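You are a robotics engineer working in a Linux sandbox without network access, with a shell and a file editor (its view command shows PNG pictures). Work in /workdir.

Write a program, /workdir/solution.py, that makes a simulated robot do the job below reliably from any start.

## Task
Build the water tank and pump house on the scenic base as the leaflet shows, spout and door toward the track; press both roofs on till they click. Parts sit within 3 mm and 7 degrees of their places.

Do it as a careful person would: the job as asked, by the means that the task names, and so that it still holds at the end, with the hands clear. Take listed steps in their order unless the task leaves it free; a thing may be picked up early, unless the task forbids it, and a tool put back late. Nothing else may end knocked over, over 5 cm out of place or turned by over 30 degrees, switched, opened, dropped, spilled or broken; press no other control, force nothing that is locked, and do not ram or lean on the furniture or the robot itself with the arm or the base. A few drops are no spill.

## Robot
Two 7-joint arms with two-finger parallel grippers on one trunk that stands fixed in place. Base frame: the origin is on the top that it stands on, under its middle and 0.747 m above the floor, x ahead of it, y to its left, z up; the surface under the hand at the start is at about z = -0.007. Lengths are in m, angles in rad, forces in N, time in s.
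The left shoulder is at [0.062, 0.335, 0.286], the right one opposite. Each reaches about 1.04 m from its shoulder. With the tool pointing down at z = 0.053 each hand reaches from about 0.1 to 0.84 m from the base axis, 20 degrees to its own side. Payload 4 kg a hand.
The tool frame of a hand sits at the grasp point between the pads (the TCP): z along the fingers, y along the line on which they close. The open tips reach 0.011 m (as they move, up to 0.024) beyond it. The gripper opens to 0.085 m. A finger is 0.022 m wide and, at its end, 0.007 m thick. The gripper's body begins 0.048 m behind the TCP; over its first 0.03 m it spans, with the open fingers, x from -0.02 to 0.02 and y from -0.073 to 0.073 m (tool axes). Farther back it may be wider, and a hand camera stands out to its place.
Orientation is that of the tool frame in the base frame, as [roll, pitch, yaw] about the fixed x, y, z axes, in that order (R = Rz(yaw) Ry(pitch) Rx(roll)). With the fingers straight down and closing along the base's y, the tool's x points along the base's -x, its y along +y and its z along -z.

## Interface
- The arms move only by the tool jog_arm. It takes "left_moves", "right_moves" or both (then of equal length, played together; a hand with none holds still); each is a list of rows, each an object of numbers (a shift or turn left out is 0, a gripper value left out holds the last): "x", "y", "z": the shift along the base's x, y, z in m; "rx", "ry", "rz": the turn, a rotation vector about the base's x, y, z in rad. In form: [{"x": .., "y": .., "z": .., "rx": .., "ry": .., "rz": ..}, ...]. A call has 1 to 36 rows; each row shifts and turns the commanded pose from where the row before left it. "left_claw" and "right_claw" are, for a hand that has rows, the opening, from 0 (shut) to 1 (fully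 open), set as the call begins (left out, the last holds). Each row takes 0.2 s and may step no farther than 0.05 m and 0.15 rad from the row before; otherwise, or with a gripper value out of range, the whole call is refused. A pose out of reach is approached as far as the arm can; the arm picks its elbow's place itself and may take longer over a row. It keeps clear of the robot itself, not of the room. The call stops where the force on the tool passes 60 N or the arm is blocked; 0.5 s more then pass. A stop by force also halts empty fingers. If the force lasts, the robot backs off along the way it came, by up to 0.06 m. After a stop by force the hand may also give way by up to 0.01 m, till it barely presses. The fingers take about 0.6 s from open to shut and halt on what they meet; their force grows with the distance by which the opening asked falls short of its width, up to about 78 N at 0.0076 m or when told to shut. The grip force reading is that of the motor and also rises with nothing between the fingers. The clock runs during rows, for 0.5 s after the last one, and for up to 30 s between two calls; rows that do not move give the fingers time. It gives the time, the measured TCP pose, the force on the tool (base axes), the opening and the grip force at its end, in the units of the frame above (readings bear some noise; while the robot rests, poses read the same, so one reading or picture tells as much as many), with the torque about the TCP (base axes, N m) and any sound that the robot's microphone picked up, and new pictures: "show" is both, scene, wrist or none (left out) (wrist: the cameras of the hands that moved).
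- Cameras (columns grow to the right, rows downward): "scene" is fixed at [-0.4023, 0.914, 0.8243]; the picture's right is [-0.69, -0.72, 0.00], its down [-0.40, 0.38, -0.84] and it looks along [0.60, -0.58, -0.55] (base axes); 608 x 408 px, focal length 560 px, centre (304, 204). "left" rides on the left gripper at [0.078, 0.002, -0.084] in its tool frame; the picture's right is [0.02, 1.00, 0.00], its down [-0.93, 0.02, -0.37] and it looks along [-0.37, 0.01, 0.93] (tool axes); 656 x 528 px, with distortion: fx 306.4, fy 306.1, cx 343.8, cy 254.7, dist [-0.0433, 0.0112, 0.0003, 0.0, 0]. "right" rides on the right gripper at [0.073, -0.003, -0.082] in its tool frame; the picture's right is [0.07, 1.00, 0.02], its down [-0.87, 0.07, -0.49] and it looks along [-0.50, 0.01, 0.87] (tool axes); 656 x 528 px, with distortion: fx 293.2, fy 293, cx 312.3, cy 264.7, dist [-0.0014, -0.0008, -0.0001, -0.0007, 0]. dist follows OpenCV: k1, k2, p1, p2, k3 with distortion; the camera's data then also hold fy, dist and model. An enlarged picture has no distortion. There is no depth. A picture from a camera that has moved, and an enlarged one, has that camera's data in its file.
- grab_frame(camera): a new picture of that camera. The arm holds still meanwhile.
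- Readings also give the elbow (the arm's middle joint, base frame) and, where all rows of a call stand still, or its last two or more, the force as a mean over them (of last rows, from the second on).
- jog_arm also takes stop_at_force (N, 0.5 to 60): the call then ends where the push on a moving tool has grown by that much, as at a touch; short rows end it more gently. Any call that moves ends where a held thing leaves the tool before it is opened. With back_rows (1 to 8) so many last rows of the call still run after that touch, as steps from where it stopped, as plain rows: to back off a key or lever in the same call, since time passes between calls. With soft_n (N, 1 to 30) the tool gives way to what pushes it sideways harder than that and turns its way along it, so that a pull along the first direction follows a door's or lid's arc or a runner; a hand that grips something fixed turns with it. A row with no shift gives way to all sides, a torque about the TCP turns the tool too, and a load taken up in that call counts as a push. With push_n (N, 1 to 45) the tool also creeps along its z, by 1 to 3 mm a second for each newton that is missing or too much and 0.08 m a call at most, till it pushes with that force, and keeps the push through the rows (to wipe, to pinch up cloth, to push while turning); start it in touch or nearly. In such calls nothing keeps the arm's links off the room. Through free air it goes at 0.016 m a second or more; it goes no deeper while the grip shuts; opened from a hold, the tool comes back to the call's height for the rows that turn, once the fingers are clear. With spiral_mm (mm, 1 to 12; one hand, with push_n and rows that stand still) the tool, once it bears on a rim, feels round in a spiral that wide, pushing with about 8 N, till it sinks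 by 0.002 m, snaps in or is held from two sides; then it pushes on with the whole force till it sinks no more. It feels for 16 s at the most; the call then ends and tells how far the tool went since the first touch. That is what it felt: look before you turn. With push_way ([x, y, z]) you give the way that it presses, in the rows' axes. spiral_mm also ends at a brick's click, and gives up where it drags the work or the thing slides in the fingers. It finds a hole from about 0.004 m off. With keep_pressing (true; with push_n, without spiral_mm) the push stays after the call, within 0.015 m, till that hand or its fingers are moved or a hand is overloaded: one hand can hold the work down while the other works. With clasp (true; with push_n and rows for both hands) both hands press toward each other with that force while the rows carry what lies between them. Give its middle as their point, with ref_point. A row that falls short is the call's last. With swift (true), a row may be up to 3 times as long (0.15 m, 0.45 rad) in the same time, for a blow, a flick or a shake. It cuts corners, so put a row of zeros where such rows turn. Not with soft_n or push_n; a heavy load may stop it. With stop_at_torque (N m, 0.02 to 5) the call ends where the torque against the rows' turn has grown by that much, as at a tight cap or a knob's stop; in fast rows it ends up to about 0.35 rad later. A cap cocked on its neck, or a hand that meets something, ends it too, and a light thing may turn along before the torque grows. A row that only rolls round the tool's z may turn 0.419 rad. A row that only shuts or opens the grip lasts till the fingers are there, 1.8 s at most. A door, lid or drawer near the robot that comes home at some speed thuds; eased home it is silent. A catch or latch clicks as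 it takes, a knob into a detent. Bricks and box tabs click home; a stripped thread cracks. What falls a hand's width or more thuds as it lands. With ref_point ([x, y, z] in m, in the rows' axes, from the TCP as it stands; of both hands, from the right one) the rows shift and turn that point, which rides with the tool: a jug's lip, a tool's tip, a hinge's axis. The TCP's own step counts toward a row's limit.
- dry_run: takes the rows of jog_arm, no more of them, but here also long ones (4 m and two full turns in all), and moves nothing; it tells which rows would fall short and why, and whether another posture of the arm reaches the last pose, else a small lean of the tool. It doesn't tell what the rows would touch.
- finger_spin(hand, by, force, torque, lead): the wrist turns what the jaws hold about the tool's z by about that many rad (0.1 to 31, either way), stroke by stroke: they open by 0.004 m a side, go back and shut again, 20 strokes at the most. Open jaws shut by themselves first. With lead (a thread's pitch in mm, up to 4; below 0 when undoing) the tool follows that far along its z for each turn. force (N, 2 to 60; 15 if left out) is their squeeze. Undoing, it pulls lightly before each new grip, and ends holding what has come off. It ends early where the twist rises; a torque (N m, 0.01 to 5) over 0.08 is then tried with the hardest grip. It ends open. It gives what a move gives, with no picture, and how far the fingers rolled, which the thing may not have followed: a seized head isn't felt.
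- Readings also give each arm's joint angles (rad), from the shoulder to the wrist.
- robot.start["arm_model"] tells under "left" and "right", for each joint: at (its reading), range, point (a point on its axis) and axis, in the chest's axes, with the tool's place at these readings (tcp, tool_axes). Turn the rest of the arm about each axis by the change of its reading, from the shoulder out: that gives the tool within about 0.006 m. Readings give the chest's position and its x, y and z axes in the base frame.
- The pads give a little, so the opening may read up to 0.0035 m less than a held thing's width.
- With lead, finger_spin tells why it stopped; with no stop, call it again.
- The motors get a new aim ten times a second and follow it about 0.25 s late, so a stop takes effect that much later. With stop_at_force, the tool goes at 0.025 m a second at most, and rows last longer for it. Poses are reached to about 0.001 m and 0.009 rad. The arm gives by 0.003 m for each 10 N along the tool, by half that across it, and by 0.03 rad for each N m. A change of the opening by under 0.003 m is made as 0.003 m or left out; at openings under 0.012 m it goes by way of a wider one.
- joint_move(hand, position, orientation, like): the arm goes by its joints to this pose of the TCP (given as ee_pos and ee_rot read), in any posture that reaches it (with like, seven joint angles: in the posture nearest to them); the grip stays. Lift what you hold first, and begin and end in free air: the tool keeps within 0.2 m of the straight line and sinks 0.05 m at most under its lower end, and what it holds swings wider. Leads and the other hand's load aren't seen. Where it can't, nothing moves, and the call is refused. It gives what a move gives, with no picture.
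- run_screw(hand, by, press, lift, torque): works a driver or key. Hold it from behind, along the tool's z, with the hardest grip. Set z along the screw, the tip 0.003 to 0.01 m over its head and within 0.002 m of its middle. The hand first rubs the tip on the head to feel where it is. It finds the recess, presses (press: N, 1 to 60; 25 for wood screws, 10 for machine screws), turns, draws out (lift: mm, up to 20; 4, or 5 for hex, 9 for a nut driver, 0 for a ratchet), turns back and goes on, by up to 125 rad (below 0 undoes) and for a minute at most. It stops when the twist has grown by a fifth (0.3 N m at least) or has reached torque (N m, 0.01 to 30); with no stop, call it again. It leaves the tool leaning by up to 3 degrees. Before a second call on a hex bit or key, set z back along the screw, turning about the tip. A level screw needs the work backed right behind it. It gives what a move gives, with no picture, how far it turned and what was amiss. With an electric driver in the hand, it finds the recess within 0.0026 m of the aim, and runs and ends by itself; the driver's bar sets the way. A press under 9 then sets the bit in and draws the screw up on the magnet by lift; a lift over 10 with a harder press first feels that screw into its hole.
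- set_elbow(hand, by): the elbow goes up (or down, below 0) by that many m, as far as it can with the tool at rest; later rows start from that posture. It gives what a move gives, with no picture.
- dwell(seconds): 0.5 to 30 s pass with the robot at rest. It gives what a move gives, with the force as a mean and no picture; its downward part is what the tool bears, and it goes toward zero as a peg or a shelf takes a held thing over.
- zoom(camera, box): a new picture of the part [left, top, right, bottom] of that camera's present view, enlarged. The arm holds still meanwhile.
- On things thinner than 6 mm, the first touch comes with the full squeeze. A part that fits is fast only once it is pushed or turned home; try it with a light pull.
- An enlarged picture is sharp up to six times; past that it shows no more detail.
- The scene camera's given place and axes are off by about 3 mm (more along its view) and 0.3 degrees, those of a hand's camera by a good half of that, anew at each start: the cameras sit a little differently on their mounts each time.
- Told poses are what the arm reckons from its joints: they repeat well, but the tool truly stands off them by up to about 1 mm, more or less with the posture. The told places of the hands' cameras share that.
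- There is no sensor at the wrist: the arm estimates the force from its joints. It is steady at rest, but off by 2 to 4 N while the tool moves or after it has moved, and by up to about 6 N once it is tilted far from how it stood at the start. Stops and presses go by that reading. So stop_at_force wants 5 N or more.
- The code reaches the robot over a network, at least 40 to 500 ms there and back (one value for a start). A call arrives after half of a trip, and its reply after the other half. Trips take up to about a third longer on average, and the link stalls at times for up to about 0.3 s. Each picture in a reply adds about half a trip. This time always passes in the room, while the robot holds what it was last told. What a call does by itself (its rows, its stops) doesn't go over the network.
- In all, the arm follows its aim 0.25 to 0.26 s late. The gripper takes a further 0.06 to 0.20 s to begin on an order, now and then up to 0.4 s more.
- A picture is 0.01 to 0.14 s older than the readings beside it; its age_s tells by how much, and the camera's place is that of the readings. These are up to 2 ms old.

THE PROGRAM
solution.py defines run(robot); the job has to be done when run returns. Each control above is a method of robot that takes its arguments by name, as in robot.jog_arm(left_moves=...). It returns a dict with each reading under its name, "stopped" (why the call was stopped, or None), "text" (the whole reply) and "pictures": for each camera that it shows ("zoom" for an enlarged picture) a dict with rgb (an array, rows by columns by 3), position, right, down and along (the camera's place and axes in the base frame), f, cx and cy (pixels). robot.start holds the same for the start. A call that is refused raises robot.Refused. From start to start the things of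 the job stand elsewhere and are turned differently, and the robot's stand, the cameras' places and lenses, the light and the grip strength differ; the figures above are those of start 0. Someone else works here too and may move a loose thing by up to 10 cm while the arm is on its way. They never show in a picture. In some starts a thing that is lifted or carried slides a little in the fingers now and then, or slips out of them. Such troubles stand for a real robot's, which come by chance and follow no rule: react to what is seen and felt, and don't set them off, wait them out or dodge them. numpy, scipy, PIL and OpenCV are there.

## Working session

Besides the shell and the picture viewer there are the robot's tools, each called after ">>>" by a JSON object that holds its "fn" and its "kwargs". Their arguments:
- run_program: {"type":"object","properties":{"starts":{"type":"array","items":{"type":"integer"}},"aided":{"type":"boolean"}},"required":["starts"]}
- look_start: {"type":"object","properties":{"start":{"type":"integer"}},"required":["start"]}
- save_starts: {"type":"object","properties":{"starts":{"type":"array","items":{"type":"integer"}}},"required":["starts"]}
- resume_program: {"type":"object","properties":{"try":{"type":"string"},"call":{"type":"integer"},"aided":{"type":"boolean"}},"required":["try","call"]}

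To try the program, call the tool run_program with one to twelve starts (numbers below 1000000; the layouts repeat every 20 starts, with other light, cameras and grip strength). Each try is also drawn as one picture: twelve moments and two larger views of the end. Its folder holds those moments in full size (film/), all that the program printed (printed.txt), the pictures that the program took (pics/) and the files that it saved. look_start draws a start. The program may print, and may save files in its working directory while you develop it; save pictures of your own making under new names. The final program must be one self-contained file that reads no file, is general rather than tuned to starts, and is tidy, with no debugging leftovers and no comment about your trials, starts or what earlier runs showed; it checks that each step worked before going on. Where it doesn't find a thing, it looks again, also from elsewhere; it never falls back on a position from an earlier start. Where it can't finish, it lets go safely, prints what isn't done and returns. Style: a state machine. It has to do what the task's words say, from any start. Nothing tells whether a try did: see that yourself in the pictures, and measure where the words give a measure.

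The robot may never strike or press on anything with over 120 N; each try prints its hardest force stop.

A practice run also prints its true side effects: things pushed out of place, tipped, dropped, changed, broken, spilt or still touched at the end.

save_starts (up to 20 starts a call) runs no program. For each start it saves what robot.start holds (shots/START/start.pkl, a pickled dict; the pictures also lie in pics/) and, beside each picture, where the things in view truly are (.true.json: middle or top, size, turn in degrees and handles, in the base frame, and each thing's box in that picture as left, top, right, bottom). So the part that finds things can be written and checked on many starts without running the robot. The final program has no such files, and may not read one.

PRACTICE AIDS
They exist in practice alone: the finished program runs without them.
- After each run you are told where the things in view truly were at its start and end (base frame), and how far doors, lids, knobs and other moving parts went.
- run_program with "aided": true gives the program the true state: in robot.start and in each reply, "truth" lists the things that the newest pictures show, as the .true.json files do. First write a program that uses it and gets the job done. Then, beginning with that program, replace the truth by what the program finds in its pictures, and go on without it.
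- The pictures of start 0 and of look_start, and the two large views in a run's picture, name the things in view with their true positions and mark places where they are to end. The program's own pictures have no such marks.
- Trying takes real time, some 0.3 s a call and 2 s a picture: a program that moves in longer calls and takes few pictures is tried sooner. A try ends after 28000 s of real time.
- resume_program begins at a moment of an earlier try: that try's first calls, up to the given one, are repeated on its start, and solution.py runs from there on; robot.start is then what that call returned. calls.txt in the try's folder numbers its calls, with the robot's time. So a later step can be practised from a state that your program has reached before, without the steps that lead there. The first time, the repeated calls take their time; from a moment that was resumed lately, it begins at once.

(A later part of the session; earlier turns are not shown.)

View /workdir/pics/m.png

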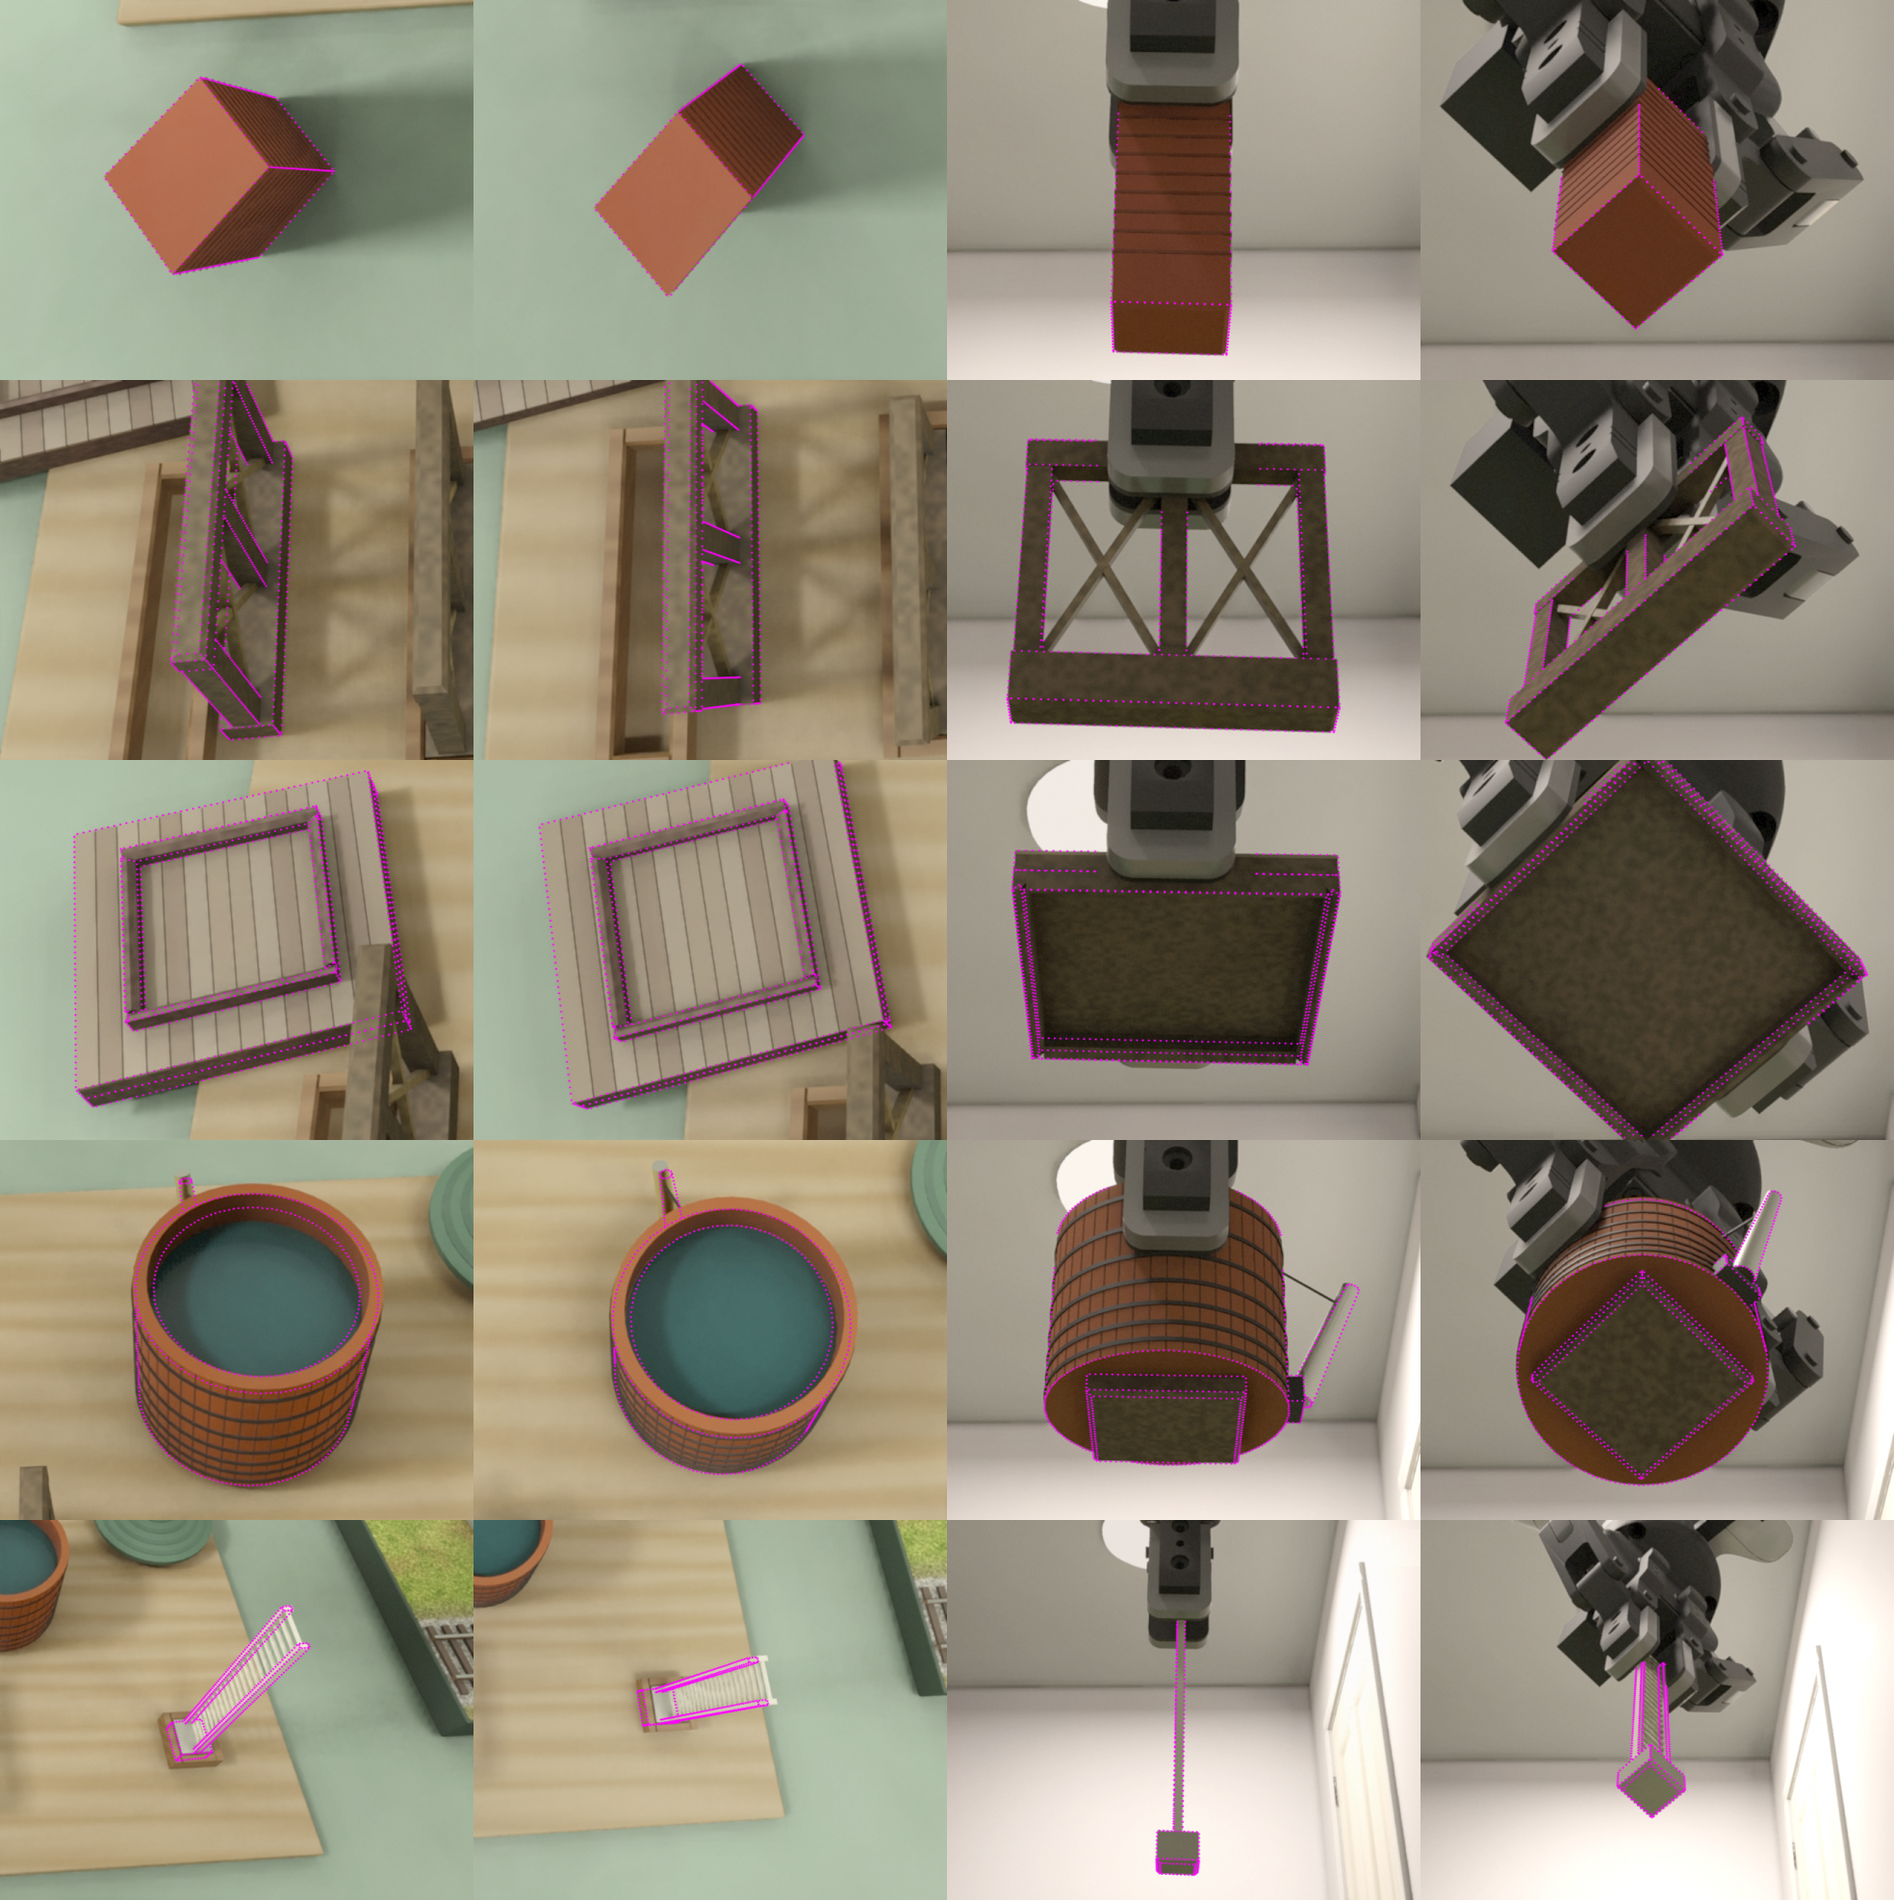

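```bash
cd /workdir && ls -la . dev dev/src runs
```

```text
.:
total 44
drwxr-xr-x  7 agent agent 4096 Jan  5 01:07 .
drwxr-xr-x 22 root  root  4096 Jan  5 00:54 ..
drwxr-xr-x  3 agent agent 4096 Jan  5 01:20 dev
drwxr-xr-x  2 agent agent 4096 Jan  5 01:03 pics
drwxr-xr-x  6 agent agent 4096 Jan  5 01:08 runs
drwxr-xr-x 22 agent agent 4096 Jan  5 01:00 shots
-rw-r--r--  1 agent agent 6369 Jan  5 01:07 solution.py
drwxr-xr-x  3 agent agent 4096 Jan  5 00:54 start0
-rw-r--r--  1 agent agent  543 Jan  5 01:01 tab.py

dev:
total 48
drwxr-xr-x 3 agent agent 4096 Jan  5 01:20 .
drwxr-xr-x 7 agent agent 4096 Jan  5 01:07 ..
-rw-r--r-- 1 agent agent  681 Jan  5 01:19 cal_base.py
-rw-r--r-- 1 agent agent 2192 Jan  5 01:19 cal_parts.py
-rw-r--r-- 1 agent agent 3179 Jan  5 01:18 dv.py
-rw-r--r-- 1 agent agent  306 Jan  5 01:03 mont.py
-rw-r--r-- 1 agent agent 1614 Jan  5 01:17 ortho.py
-rw-r--r-- 1 agent agent 4613 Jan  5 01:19 params.py
-rw-r--r-- 1 agent agent  159 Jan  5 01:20 scales.json
drwxr-xr-x 2 agent agent 4096 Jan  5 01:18 src
-rw-r--r-- 1 agent agent 3895 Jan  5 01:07 xlib.py

dev/src:
total 28
drwxr-xr-x 2 agent agent 4096 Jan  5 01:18 .
drwxr-xr-x 3 agent agent 4096 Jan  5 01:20 ..
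-rw-r--r-- 1 agent agent 9476 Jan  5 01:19 a_geometry.py
-rw-r--r-- 1 agent agent 7399 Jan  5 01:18 c_vision.py

runs:
total 24
drwxr-xr-x 6 agent agent 4096 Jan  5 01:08 .
drwxr-xr-x 7 agent agent 4096 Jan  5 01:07 ..
drwxr-xr-x 3 agent agent 4096 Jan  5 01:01 002_start1
drwxr-xr-x 4 agent agent 4096 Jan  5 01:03 003_start0
drwxr-xr-x 4 agent agent 4096 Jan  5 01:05 004_start0
drwxr-xr-x 4 agent agent 4096 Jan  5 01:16 005_start6
```

```bash
cd /workdir/dev && cat src/a_geometry.py
```

```text
"""Builds the water stop kit: the water tank and the pump house on the scenic base.

Every part has a solid model.  The hand cameras find the parts by colour and outline and fit the
models to their edges.  A planner picks a grip that is clear at both ends of the way, and each part
is measured in the fingers against the base before it goes into its seat.  `Build` at the end of the
file is the state machine that leads through the leaflet's steps.
"""
import itertools
from dataclasses import dataclass, field

import cv2
import numpy as np
from scipy import ndimage
from scipy.spatial import ConvexHull
from scipy.spatial.transform import Rotation

MM = 1e-3
X, Y, Z = np.eye(3)


# ---------------------------------------------------------------------------------------------
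# Poses and solids
# ---------------------------------------------------------------------------------------------

def norm(v):
    return np.linalg.norm(v, axis=-1)


def unit(v):
    return v / np.maximum(norm(v), 1e-12)[..., None]


def pose_of(place=(0, 0, 0), turn=(0, 0, 0)):
    """A 4 x 4 pose from a place and a rotation vector or matrix."""
    pose = np.eye(4)
    turn = np.asarray(turn, float)
    pose[:3, :3] = turn if turn.ndim == 2 else Rotation.from_rotvec(turn).as_matrix()
    pose[:3, 3] = place
    return pose


def spin(axis, angle):
    return pose_of(turn=axis * angle)


def shifted(pose, by):
    return pose_of(by) @ pose


def inverse(pose):
    return pose_of(-pose[:3, :3].T @ pose[:3, 3], pose[:3, :3].T)


def carry(pose, points):
    return np.asarray(points) @ pose[:3, :3].T + pose[:3, 3]


def turn_between(first, second):
    return Rotation.from_matrix(second[:3, :3] @ first[:3, :3].T).as_rotvec()


def swing(first, second):
    """The least turn that takes one direction to another."""
    return pose_of(turn=Rotation.align_vectors([second], [first])[0].as_matrix())


def span(low, high, step):
    return np.linspace(low, high, max(2, int(np.ceil(abs(high - low) / step - 1e-6)) + 1))


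def grid(*axes):
    return np.stack(np.meshgrid(*axes, indexing="ij"), -1).reshape(-1, len(axes))


class Solid:
    """The convex hull of some corners (in mm), all in one paint."""

    def __init__(self, corners, paint=None):
        hull = ConvexHull(np.asarray(corners, float))
        alike = np.abs(hull.equations[:, None] - hull.equations[None]).max(-1) < 1e-4
        first, face = np.unique(alike.argmax(1), return_inverse=True)
        points = hull.points * MM
        self.paint = paint
        self.corners = points[hull.vertices]
        self.planes = hull.equations[first] * [1, 1, 1, MM]
        self.triangles = points[hull.simplices]
        self.normals = hull.equations[:, :3]
        self.edges = [(*points[np.delete(hull.simplices[i], k)], self.normals[i], self.normals[j])
                      for i, row in enumerate(hull.neighbors) for k, j in enumerate(row)
                      if face[i] < face[j]]


class Shape:
    """A union of solids, with sample points on its edges and on its skin."""

    def __init__(self, solids, edge_step=1.2 * MM, skin_step=1.5 * MM):
        self.solids = solids
        self.planes = np.concatenate([s.planes for s in solids]).astype(np.float32)
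        self.firsts = np.cumsum([0] + [len(s.planes) for s in solids[:-1]])
        self.corners = np.concatenate([s.corners for s in solids])
        self.low, self.high = self.corners.min(0), self.corners.max(0)
        self.middle = (self.low + self.high) / 2
        self.radius = norm(self.corners - self.middle).max()
        self._sample_edges(edge_step)
        self._sample_skin(skin_step)

    def _sample_edges(self, step):
        rows, paints = [], []
        for solid in self.solids:
            for start, end, left, right in solid.edges:
                count = int(np.clip(np.ceil(norm(end - start) / step), 1, 60))
                rows += [(start + (end - start) * (k + 0.5) / count, unit(end - start), left, right)
                         for k in range(count)]
                paints += [solid.paint] * count
        point, way, left, right = np.array(rows).transpose(1, 0, 2)
        out, across = unit(left + right), unit(left - right)
        inside = np.array([self.gaps(point + 0.05 * MM * probe) < 0 for probe in (out, across, -across)])
        same_paint = np.array(paints)[:, None] == np.array([s.paint for s in self.solids])
        exposed = ~(inside & same_paint).any((0, 2)) & ~inside.any(2).all(0)
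        self.edge_point, self.edge_way = point[exposed], way[exposed]
        self.edge_left, self.edge_right = left[exposed], right[exposed]
        self.edge_sharp = (self.edge_left * self.edge_right).sum(1) < np.cos(0.6)

    def _sample_skin(self, step):
        triangles = np.concatenate([s.triangles for s in self.solids])
        normals = np.concatenate([s.normals for s in self.solids])
        paints = np.concatenate([[s.paint] * len(s.normals) for s in self.solids])
        sides = triangles[:, 1:] - triangles[:, :1]
        area = np.cumsum(norm(np.cross(sides[:, 0], sides[:, 1])) / 2)
        index = np.searchsorted(area, np.arange(step ** 2 / 2, area[-1], step ** 2))
        share = np.outer(np.arange(1, len(index) + 1), [0.7548777, 0.5698403]) % 1
        share = np.where(share.sum(1, keepdims=True) > 1, 1 - share, share)
        point = triangles[index, 0] + np.einsum("nk,nkd->nd", share, sides[index])
        exposed = self.gap(point + 0.1 * MM * normals[index]) > 0
        self.skin_point, self.skin_normal = point[exposed], normals[index][exposed]
        self.skin_paint = paints[index][exposed]

    def gaps(self, points):
        """How far each point lies outside each solid (a lower bound; negative inside)."""
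        heights = self.planes[:, :3] @ points.astype(np.float32).T + self.planes[:, 3:]
        return np.stack([block.max(0) for block in np.split(heights, self.firsts[1:])], 1)

    def gap(self, points):
        return self.gaps(points).min(1)

    def hides(self, eye, points):
        """Which points cannot be seen from the eye because the shape is in the way."""
        hidden = np.zeros(len(points), bool)
        near = (points + 0.15 * MM * unit(eye - points)).T
        for solid in self.solids:
            normal, offset = solid.planes[:, :3], solid.planes[:, 3:] + 0.02 * MM
            at_point, at_eye = normal @ near + offset, normal @ eye[:, None] + offset
            maybe = np.flatnonzero(~((at_point > 0) & (at_eye > 0)).any(0) & ~hidden)
            at_point = at_point[:, maybe]
            crossing = at_point / (at_point - at_eye + 1e-15)
            enter = np.where(at_point > 0, crossing, 0).max(0, initial=0)
            leave = np.where(at_eye > 0, crossing, 1).min(0, initial=1)
            hidden[maybe] = enter < leave
        return hidden


@dataclass(eq=False)
class Body:
    """A shape at a pose."""
    shape: Shape
    pose: np.ndarray
    scale: float = 1.0

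    def at(self, pose):
        return Body(self.shape, pose, self.scale)

    def outward(self, points):
        return carry(self.pose, np.asarray(points) * self.scale)

    def inward(self, points):
        return carry(inverse(self.pose), points) / self.scale

    @property
    def middle(self):
        return self.outward(self.shape.middle)

    @property
    def corners(self):
        return self.outward(self.shape.corners)

    @property
    def radius(self):
        return self.shape.radius * self.scale

    @property
    def cloud(self):
        return self.outward(np.concatenate([self.shape.edge_point[self.shape.edge_sharp],
                                            self.shape.skin_point[::2]]))

    def gap(self, points):
        return self.shape.gap(self.inward(points)) * self.scale

    def hides(self, eye, points):
        return self.shape.hides(self.inward(eye), self.inward(points))


def box(x, y, z, paint=None):
    """Each of x, y and z is a range, or a width about zero."""
    return Solid(grid(*[side if np.ndim(side) else (-side / 2, side / 2) for side in (x, y, z)]), paint)


def block(x, y, z, paint, foot=0.0, head=0.0, at=(0, 0)):
    """A box with its bottom edges chamfered by `foot` and its top edges by `head`."""
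    levels = ((z[0], foot), (z[0] + foot, 0), (z[1] - head, 0), (z[1], head))
    return Solid([(at[0] + i * (x / 2 - cut), at[1] + j * (y / 2 - cut), height)
                  for height, cut in levels for i in (-1, 1) for j in (-1, 1)], paint)


def lathe(profile, paint=None, sides=32, pose=np.eye(4)):
    """A round solid from (radius, height) pairs."""
    angles = np.arange(sides) * 2 * np.pi / sides
    return Solid(carry(pose, [(r * np.cos(a), r * np.sin(a), z) for r, z in profile for a in angles]), paint)


def rod(start, end, radii, paint=None, sides=8):
    way = np.subtract(end, start, dtype=float)
    return lathe(zip(radii, (0, norm(way))), paint, sides, shifted(swing(Z, way), start))


def socket(x, y, wall, z, lead, paint, at=(0, 0)):
    """Four walls, x by y outside, with a lead-in on the inner side at the height z[1]."""
    sunk = z[1] - np.sign(z[1] - z[0]) * lead
    section = ((0, z[0]), (0, z[1]), (wall - lead, z[1]), (wall, sunk), (wall, z[0]))
    walls = []
    for side in (-1, 1):
        walls.append([(side * (x / 2 - d), end * y / 2, h) for d, h in section for end in (-1, 1)])
        walls.append([(end * (x / 2 - wall), side * (y / 2 - d), h) for d, h in section for end in (-1, 1)])
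    return [Solid(np.add(corners, (*at, 0)), paint) for corners in walls]
```

```bash
cd /workdir/dev && cat src/c_vision.py && cat dv.py && cat params.py
```

```text
from src.a_geometry import *  # DEV


# ---------------------------------------------------------------------------------------------
# Pictures, and fitting a body to the edges in them
# ---------------------------------------------------------------------------------------------

@dataclass(eq=False)
class View:
    """An undistorted picture, its camera's pose, and the bodies known to stand in front of it."""
    rgb: np.ndarray
    pose: np.ndarray
    focal: float
    centre: np.ndarray
    screens: list = field(default_factory=list)

    @property
    def eye(self):
        return self.pose[:3, 3]

    def project(self, points):
        local = (points - self.eye) @ self.pose[:3, :3]
        return self.centre + self.focal * local[..., :2] / np.maximum(local[..., 2:], 1e-3)

    def rays(self, pixels):
        flat = (pixels - self.centre) / self.focal
        return np.concatenate([flat, np.ones_like(flat[..., :1])], -1) @ self.pose[:3, :3].T

    def on_level(self, pixels, height):
        rays = self.rays(pixels)
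        return self.eye + rays * (height - self.eye[2]) / np.minimum(rays[..., 2:], -0.02)

    def contains(self, pixels, border=3):
        size = np.array(self.rgb.shape[1::-1])
        return ((pixels >= border) & (pixels < size - border)).all(-1)

    def pixel_size(self, point):
        return max((point - self.eye) @ self.pose[:3, 2], 0.02) / self.focal

    def sees(self, points, others=()):
        seen = self.contains(self.project(points))
        for body in (*others, *self.screens):
            if seen.any():
                seen[seen] = ~body.hides(self.eye, points[seen])
        return seen


def outline(body, eye):
    """The edge samples that may show from the eye, and which of them have a face turned away."""
    shape = body.shape
    sight = body.inward(eye) - shape.edge_point
    left, right = (sight * shape.edge_left).sum(1) > 0, (sight * shape.edge_right).sum(1) > 0
    index = np.flatnonzero((left != right) | (shape.edge_sharp & left))
    return index, (left != right)[index]


def sample(image, pixels):
    flat = pixels.reshape(len(pixels), -1, 2).astype(np.float32)
    values = cv2.remap(image, flat, None, cv2.INTER_LINEAR, borderMode=cv2.BORDER_REPLICATE)
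    return values.reshape(pixels.shape[:-1] + image.shape[2:])


class Trace:
    """The picture's edges that lie across a body's edges, within `reach` to either side."""
    STEPS = 9

    def __init__(self, body, view, others, reach):
        index, rim = outline(body, view.eye)
        seen = view.sees(body.outward(body.shape.edge_point[index]), (body, *others))
        self.view, self.rim = view, rim[seen]
        self.points = body.shape.edge_point[index[seen]]
        if len(self.points):
            self._search(body, body.shape.edge_way[index[seen]], reach)

    def _search(self, body, ways, reach):
        view, world = self.view, body.outward(self.points)
        self.pixels = view.project(world)
        self.pixel_size = view.pixel_size(world.mean(0))
        along = view.project(body.outward(self.points + ways * MM)) - self.pixels
        self.share = np.minimum(norm(along) * self.pixel_size / MM, 1) * np.where(self.rim, 1, 0.5)
        along = unit(along)
        self.across = along[:, ::-1] * [1, -1]
        step = max(reach / self.pixel_size / self.STEPS, 0.5)
        self.reach = step * self.STEPS
        image = cv2.GaussianBlur(view.rgb.astype(np.float32), (0, 0), max(0.8 * step, 0.7))
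        offsets = np.arange(-self.STEPS - 2, self.STEPS + 3) * step
        taps = np.arange(-2, 3) * max(step, 0.3 * MM / self.pixel_size)
        strip = sample(image, self.pixels[:, None, None] + offsets[:, None, None] * self.across[:, None, None]
                       + taps[:, None] * along[:, None, None])
        profile = strip.mean(2)
        change = norm(profile[:, 2:] - profile[:, :-2])
        skew = norm(strip[:, 1:-1, -1] - strip[:, 1:-1, 0]) * step / taps[-1]
        before, here, after = change[:, :-2], change[:, 1:-1], change[:, 2:]
        contrast = (here - 1.5 * skew[:, 1:-1]) / (norm(profile[:, 2:-2]) + 40) / min(step, 1.5)
        peak = (here > before) & (here >= after) & (contrast > 0)
        self.strength = peak * contrast ** 2 / (contrast ** 2 + 0.035 ** 2)
        bend = np.minimum(before - 2 * here + after, -1e-6)
        self.found = offsets[2:-2] + step * np.clip((before - after) / (2 * bend), -0.5, 0.5)

    def match(self, body, slack):
        """For each sample: its place, how many pixels off its best edge lies, and the trust in that."""
        world = body.outward(self.points)
        moved = ((self.view.project(world) - self.pixels) * self.across).sum(1)
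        miss = self.found - moved[:, None]
        trust = self.strength * np.exp(-0.5 * (miss / (slack * self.reach)) ** 2)
        best = np.arange(len(world)), trust.argmax(1)
        return world, miss[best], trust[best]

    def pull(self, world):
        """Pixels across each edge for a metre's shift along each axis."""
        view = self.view
        local = (world - view.eye) @ view.pose[:3, :3]
        inward = -(self.across * local[:, :2]).sum(1) / local[:, 2]
        return np.c_[self.across, inward] @ view.pose[:3, :3].T * (view.focal / local[:, 2:])

    def weights(self, trust):
        blur = max(1.0, 0.15 * self.reach, 0.12 * MM / self.pixel_size)
        return trust * self.share / (3 * blur ** 2)


@dataclass
class Fit:
    body: Body
    support: float      # the share of the visible outline that lies on edges in the pictures
    samples: float      # how much outline was visible
    doubt: float        # how far off the body may be in its least known direction


def nudge(pose, about, step):
    """The pose shifted by step[:3] and turned about a point by step[3:6]."""
    return pose_of(about + step[:3], step[3:6]) @ shifted(pose, -about)


def fit(body, views, others=(), reach=3 * MM, leeway=(0.01, 0.01, 0.01, 0.2, 0.2, 0.2, 0)):
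    """Moves a body onto its edges.  `leeway`: how far it may shift, turn and grow from its pose."""
    stiffness = 1 / np.maximum(leeway, 1e-6) ** 2
    total, normal = np.zeros(7), np.diag(stiffness)
    levels = np.geomspace(reach, 0.5 * MM, 2 + int(np.log(reach / (0.5 * MM)) / 0.5))
    for level in levels:
        traces = [trace for view in views if len((trace := Trace(body, view, others, level)).points)]
        for slack in (0.7, 0.5, 0.35, 0.25, 0.25):
            normal, right = np.diag(stiffness), -stiffness * total
            for trace in traces:
                world, miss, trust = trace.match(body, slack)
                pull = trace.pull(world)
                slope = np.c_[pull, np.cross(world - body.middle, pull),
                              ((world - body.pose[:3, 3]) * pull).sum(1)]
                weighed = slope.T * trace.weights(trust)
                normal, right = normal + weighed @ slope, right + weighed @ miss
            step = np.linalg.solve(normal, right)
            total += step
            body = Body(body.shape, nudge(body.pose, body.middle, step), body.scale * (1 + step[6]))
    samples = sum(trace.share.sum() for trace in traces)
    support = sum(trace.share @ trace.match(body, 0.4)[2] for trace in traces) / max(samples, 10)
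    lever = np.r_[1, 1, 1, [body.radius] * 4]
    doubt = np.linalg.eigvalsh(normal / np.outer(lever, lever))[0] ** -0.5
    return Fit(body, support, samples, doubt)
import pickle,glob,sys,time
from src.c_vision import *
from ortho import sheet,TT,L
np.set_printoptions(precision=3,suppress=True,linewidth=200)
def V(z):
    if isinstance(z,str): z=L(z)
    R=Rotation.from_matrix(np.c_[z['right'],z['down'],z['along']]).as_matrix()
    return View(z['rgb'],pose_of(z['position'],R),z['f'],np.array([z['cx'],z['cy']])-.5)
def draw(v,bodies,gam=.7,others=(),col=(255,0,255)):
    im=(255*(v.rgb[...,::-1]/255.)**gam).astype('u1').copy()
    for b in bodies:
        i,rim=outline(b,v.eye); w=b.outward(b.shape.edge_point[i]); s=v.sees(w,(b,*others))
        for p in v.project(w[s]): cv2.circle(im,tuple(int(round(a*16)) for a in p),12,col,-1,cv2.LINE_AA,4)
    return im[::-1,::-1].copy()
def calib(fn,p,groups,scale,fixed=(),levels=(3,2,1.2,.8,.8,.5,.5),sig=1.0,fit_scale=False):
    """groups: list of [pose, views]; every group has a pose of its own"""
    p=dict(p);p0=dict(p);keys=[k for k in p if k not in fixed]
    tot=np.zeros((len(groups),6))
    for lv in levels:
        sh=Shape(fn(p)); 
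        def ends(q): return np.array([(e[0],e[1]) for s in fn(q) for e in s.edges])
        from scipy.spatial import cKDTree
        E0=ends(p); D=[]
        # displacement of solid corners per parameter
        C0=[s.corners for s in sh.solids]; own=np.concatenate([[i]*len(s.edges) for i,s in enumerate(sh.solids)])
        for k in keys:
            q=dict(p);q[k]+=.01; S=fn(q); d=np.zeros_like(E0)
            for i,s in enumerate(S):
                m=own==i; _,j=cKDTree(s.corners).query(E0[m]); d[m]=(s.corners[j]-E0[m])/.01
            D.append(d)
        D=np.array(D)
        tr=[]
        for g,(T,vs) in enumerate(groups):
            for v in vs:
                t=Trace(Body(sh,T,scale[g]),v,(),lv*MM)
                if not len(t.points): continue
                a=E0[:,0];w=E0[:,1]-a
                u=np.clip(((t.points[:,None]-a)*w).sum(-1)/(w*w).sum(-1),0,1)
                j=norm(a+u[...,None]*w-t.points[:,None]).argmin(1);u=u[np.arange(len(j)),j]
                t.D=D[:,j,0]*(1-u)[:,None]+D[:,j,1]*u[:,None]; tr.append((g,t))
        n=len(keys)
        for slack in(.7,.5,.35,.25,.25):
            st=np.r_[np.full(n,1/(sig if lv<2.5 else .05)**2),np.tile(1/np.array([.004]*3+[.004,.004,.02])**2,len(groups))]
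            A=np.diag(st);b=-st*np.r_[[p[k]-p0[k] for k in keys],tot.ravel()]
            for g,t in tr:
                B=Body(sh,groups[g][0],scale[g]);w,miss,trust=t.match(B,slack);pull=t.pull(w)
                J=np.zeros((len(w),len(st)));J[:,:n]=np.einsum('knd,nd->nk',t.D*scale[g],pull@B.pose[:3,:3])
                J[:,n+6*g:n+6*g+6]=np.c_[pull,np.cross(w-B.middle,pull)]
                W=J.T*t.weights(trust);A+=W@J;b+=W@miss
            x=np.linalg.solve(A,b)
            for k,d in zip(keys,x):p[k]+=d
            for g,t in tr:t.points=t.points+np.einsum('k,knd->nd',x[:n],t.D)
            for g in range(len(groups)):
                groups[g][0]=nudge(groups[g][0],Body(sh,groups[g][0],scale[g]).middle,x[n+6*g:n+6*g+6]);tot[g]+=x[n+6*g:n+6*g+6]
    sd=np.sqrt(np.diag(np.linalg.inv(A)))
    print(' '.join(f'{k}={p[k]:.2f}({s:.2f})' for k,s in zip(keys,sd)))
    return p,Shape(fn(p)),tot
from src.a_geometry import *
def base(p):
    S=[box(280,p['by'],(-p['bh'],0),'grass')]
    tx,ty,hx,hy=p['tx'],p['ty'],p['hx'],p['hy']
    for dx,w,l in ((0,p['cs'],p['cs']),(-p['fx'],p['fw'],p['fl']),(p['fx'],p['fw'],p['fl']),(p['lx'],p['lw'],p['ll'])):
        S+=socket(w,l,p['sw'],(0,p['sh']),p['sl'],'concrete',(tx+dx,ty))
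    S+=socket(p['kx'],p['ky'],p['kw'],(0,p['kh']),p['kl'],'concrete',(hx,hy))
    S.append(block(p['flx'],p['fly'],(0,p['flh']),'concrete',head=p['flc'],at=(hx,hy)))
    for i in(-1,1):
        for j in(-1,1):
            S.append(block(p['cw'],p['cw'],(0,p['ch']),'post',head=p['cc'],at=(hx+i*p['cx'],hy+j*p['cy'])))
            S.append(block(p['iw'],p['iw'],(0,p['ih']),'post',head=p['ic'],at=(hx+i*p['ix'],hy+j*p['iy'])))
            sec=((0,0),(0,p['ph']),(p['pt']-p['pc'],p['ph']),(p['pt'],p['ph']-p['pc']),(p['pt'],0))
            S.append(block(p['pl'],p['pt'],(0,p['ph']),'post',head=p['pc'],at=(hx+i*(p['px']-p['pl']/2),hy+j*(p['py']-p['pt']/2))))
            S.append(block(p['pt'],p['pl2'],(0,p['ph']),'post',head=p['pc'],at=(hx+i*(p['px']-p['pt']/2),hy+j*(p['py']-p['pl2']/2))))
    return S
P={'base':dict(by=160,bh=20,tx=-62,ty=16,hx=72,hy=20,cs=23.8,fx=22,fw=14.8,fl=57.8,lx=38.4,lw=17.8,ll=18.8,sw=2.5,sh=7,sl=1.2,
 kx=58,ky=45.6,kw=2,kh=6,kl=1,flx=45,fly=33.5,flh=6,flc=1,cw=4.2,ch=36,cc=.9,cx=24.5,cy=18.5,iw=3.4,ih=28,ic=1,ix=20.8,iy=14.8,ph=36,pt=2,pc=.7,pl=9,pl2=9,px=28.5,py=22.5)}
def casing(p): return [block(p['w'],p['w'],(0,p['h']),'red',foot=p['c'])]
P['casing']=dict(w=18,h=51.4,c=1)
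def frame(p):
    S=[block(p['sw'],p['sl'],(0,p['sh']),'timber',foot=p['c']),block(p['bw'],p['bl'],(p['bz'],p['h']),'timber',head=p['hc'])]
    for y in(-p['py'],0,p['py']): S.append(box(p['pw'],(y-p['pl']/2,y+p['pl']/2),(p['sh']-1,p['bz']+1),'timber'))
    return S
P['frame']=dict(sw=9,sl=52,sh=8,c=1,bw=5,bl=52,bz=47,h=52,hc=.6,py=23.3,pw=4.5,pl=4.5)
def platform(p):
    return [box(p['x'],p['y'],(4,p['d']),'deck')]+socket(p['x'],p['y'],p['kw'],(4,0),1.2,'timber')+socket(p['r'],p['r'],p['rw'],(p['d'],p['h']),p['rl'],'timber')
P['platform']=dict(x=55,y=58,d=8.4,kw=2.5,r=39,rw=2.3,h=12.4,rl=1.2)
def ring(ro,ri,z0,z1,paint,n=32):
    a=np.arange(n+1)*2*np.pi/n
    return [Solid([(r*np.cos(b),r*np.sin(b),z) for r in(ro,ri) for z in(z0,z1) for b in a[k:k+2]],paint) for k in range(n)]
def tank(p):
    return [block(p['f'],p['f'],(0,p['z0']),'timber',foot=1),lathe([(p['r0'],p['z0']),(p['r1']+(p['r0']-p['r1'])*(p['h']-p['wz'])/(p['h']-p['z0']),p['wz'])],'red')]+ring(p['r1'],p['ri'],p['wz'],p['h'],'red')+[rod((0,-p['sy0'],p['sz0']),(0,-p['sy1'],p['sz1']),(p['sr0'],p['sr1']),'zinc',12),box(p['bw'],(-p['by'],-24),(p['bz0'],p['bz1']),'black')]
P['tank']=dict(f=34,z0=5,r0=26,r1=25.5,ri=22.7,wz=39,h=48,sy0=29,sz0=10,sy1=42.5,sz1=38,sr0=2.5,sr1=1.6,bw=10,by=29,bz0=6,bz1=12)
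def roundroof(p):
    return [lathe([(p['pr']-p['pc'],0),(p['pr'],p['pc']),(p['pr'],p['z0'])],'plug'),lathe([(p['r'],p['z0']),(p['r'],p['z1']),(p['kr'],p['z2'])],'green'),lathe([(p['kr'],p['z2']),(p['kr'],p['z3'])],'knob',16),lathe([(p['cr'],p['z3']),(.3,p['h'])],'green',16)]
P['roundroof']=dict(pr=22.3,pc=1.5,z0=6,r=28.5,z1=8,kr=6.5,z2=18,z3=27,cr=7,h=30)
def gable(p):
    return [block(p['px'],p['py'],(0,p['z0']),'plug',foot=p['pc']),
      Solid([(i*p['gx']/2,y,z) for i in(-1,1) for y,z in((-p['gy']/2,p['z0']),(p['gy']/2,p['z0']),(0,p['rz']-p['t']))],'yellow')]+[
      Solid([(i*p['x']/2,y,z-d) for i in(-1,1) for y,z in((0,p['rz']),(j*p['y']/2,p['ez'])) for d in(0,p['t'])],'slate') for j in(-1,1)]+socket(p['s'],p['s'],p['sw'],(12,p['h']),p['sl'],'concrete')+[box(14,14,(12,p['fz']),'concrete')]
P['gable']=dict(px=44.5,py=32.5,z0=5,pc=1.2,gx=56,gy=46,rz=18,t=1.3,x=58,y=49,ez=6.5,s=17,sw=2,h=25.7,sl=1.2,fz=19.7)
def ladder(p):
    S=[block(p['fx'],p['fy'],(0,p['fh']),'concrete',foot=1)]
    for j in(-1,1): S.append(box(p['rx'],(j*p['w']/2,j*(p['w']/2-p['rw'])),(p['fh']-1,p['h']),'white'))
    return S
P['ladder']=dict(fx=12,fy=13,fh=8,rx=3,w=12,rw=1.5,h=100)
def wall(p): return [block(p['l'],p['t'],(0,p['h']),'yellow',foot=p['c'])]
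P['wall']=dict(l=44,t=3.2,h=35.7,c=.8)
endwall=wall;P['endwall']=dict(l=32,t=3.2,h=35.7,c=.8)
def chimney(p): return [block(p['w'],p['w'],(0,p['z']),'brick',foot=1),box(p['cw'],p['cw'],(p['z'],p['h']),'concrete'),box(p['fw'],p['fw'],(p['z'],p['h']+.1),'black')]
P['chimney']=dict(w=12,z=21.5,cw=13,h=23,fw=6.6)

P['base'].update(bh=18,ty=14,sh=8,kh=7,kw=2.5,kl=1.2,kx=57.8,ky=45.8,flx=45.2,fly=33.2,flh=7,flc=1.2,cw=4,ch=38,cc=1.2,cx=24.4,cy=18.4,iw=3.2,ih=31,ic=1.2,ix=21,iy=15,ph=37,pt=1.8,pc=.7,pl=8.6,pl2=8.6,px=28.2,py=22.2,lx=38.3)
```

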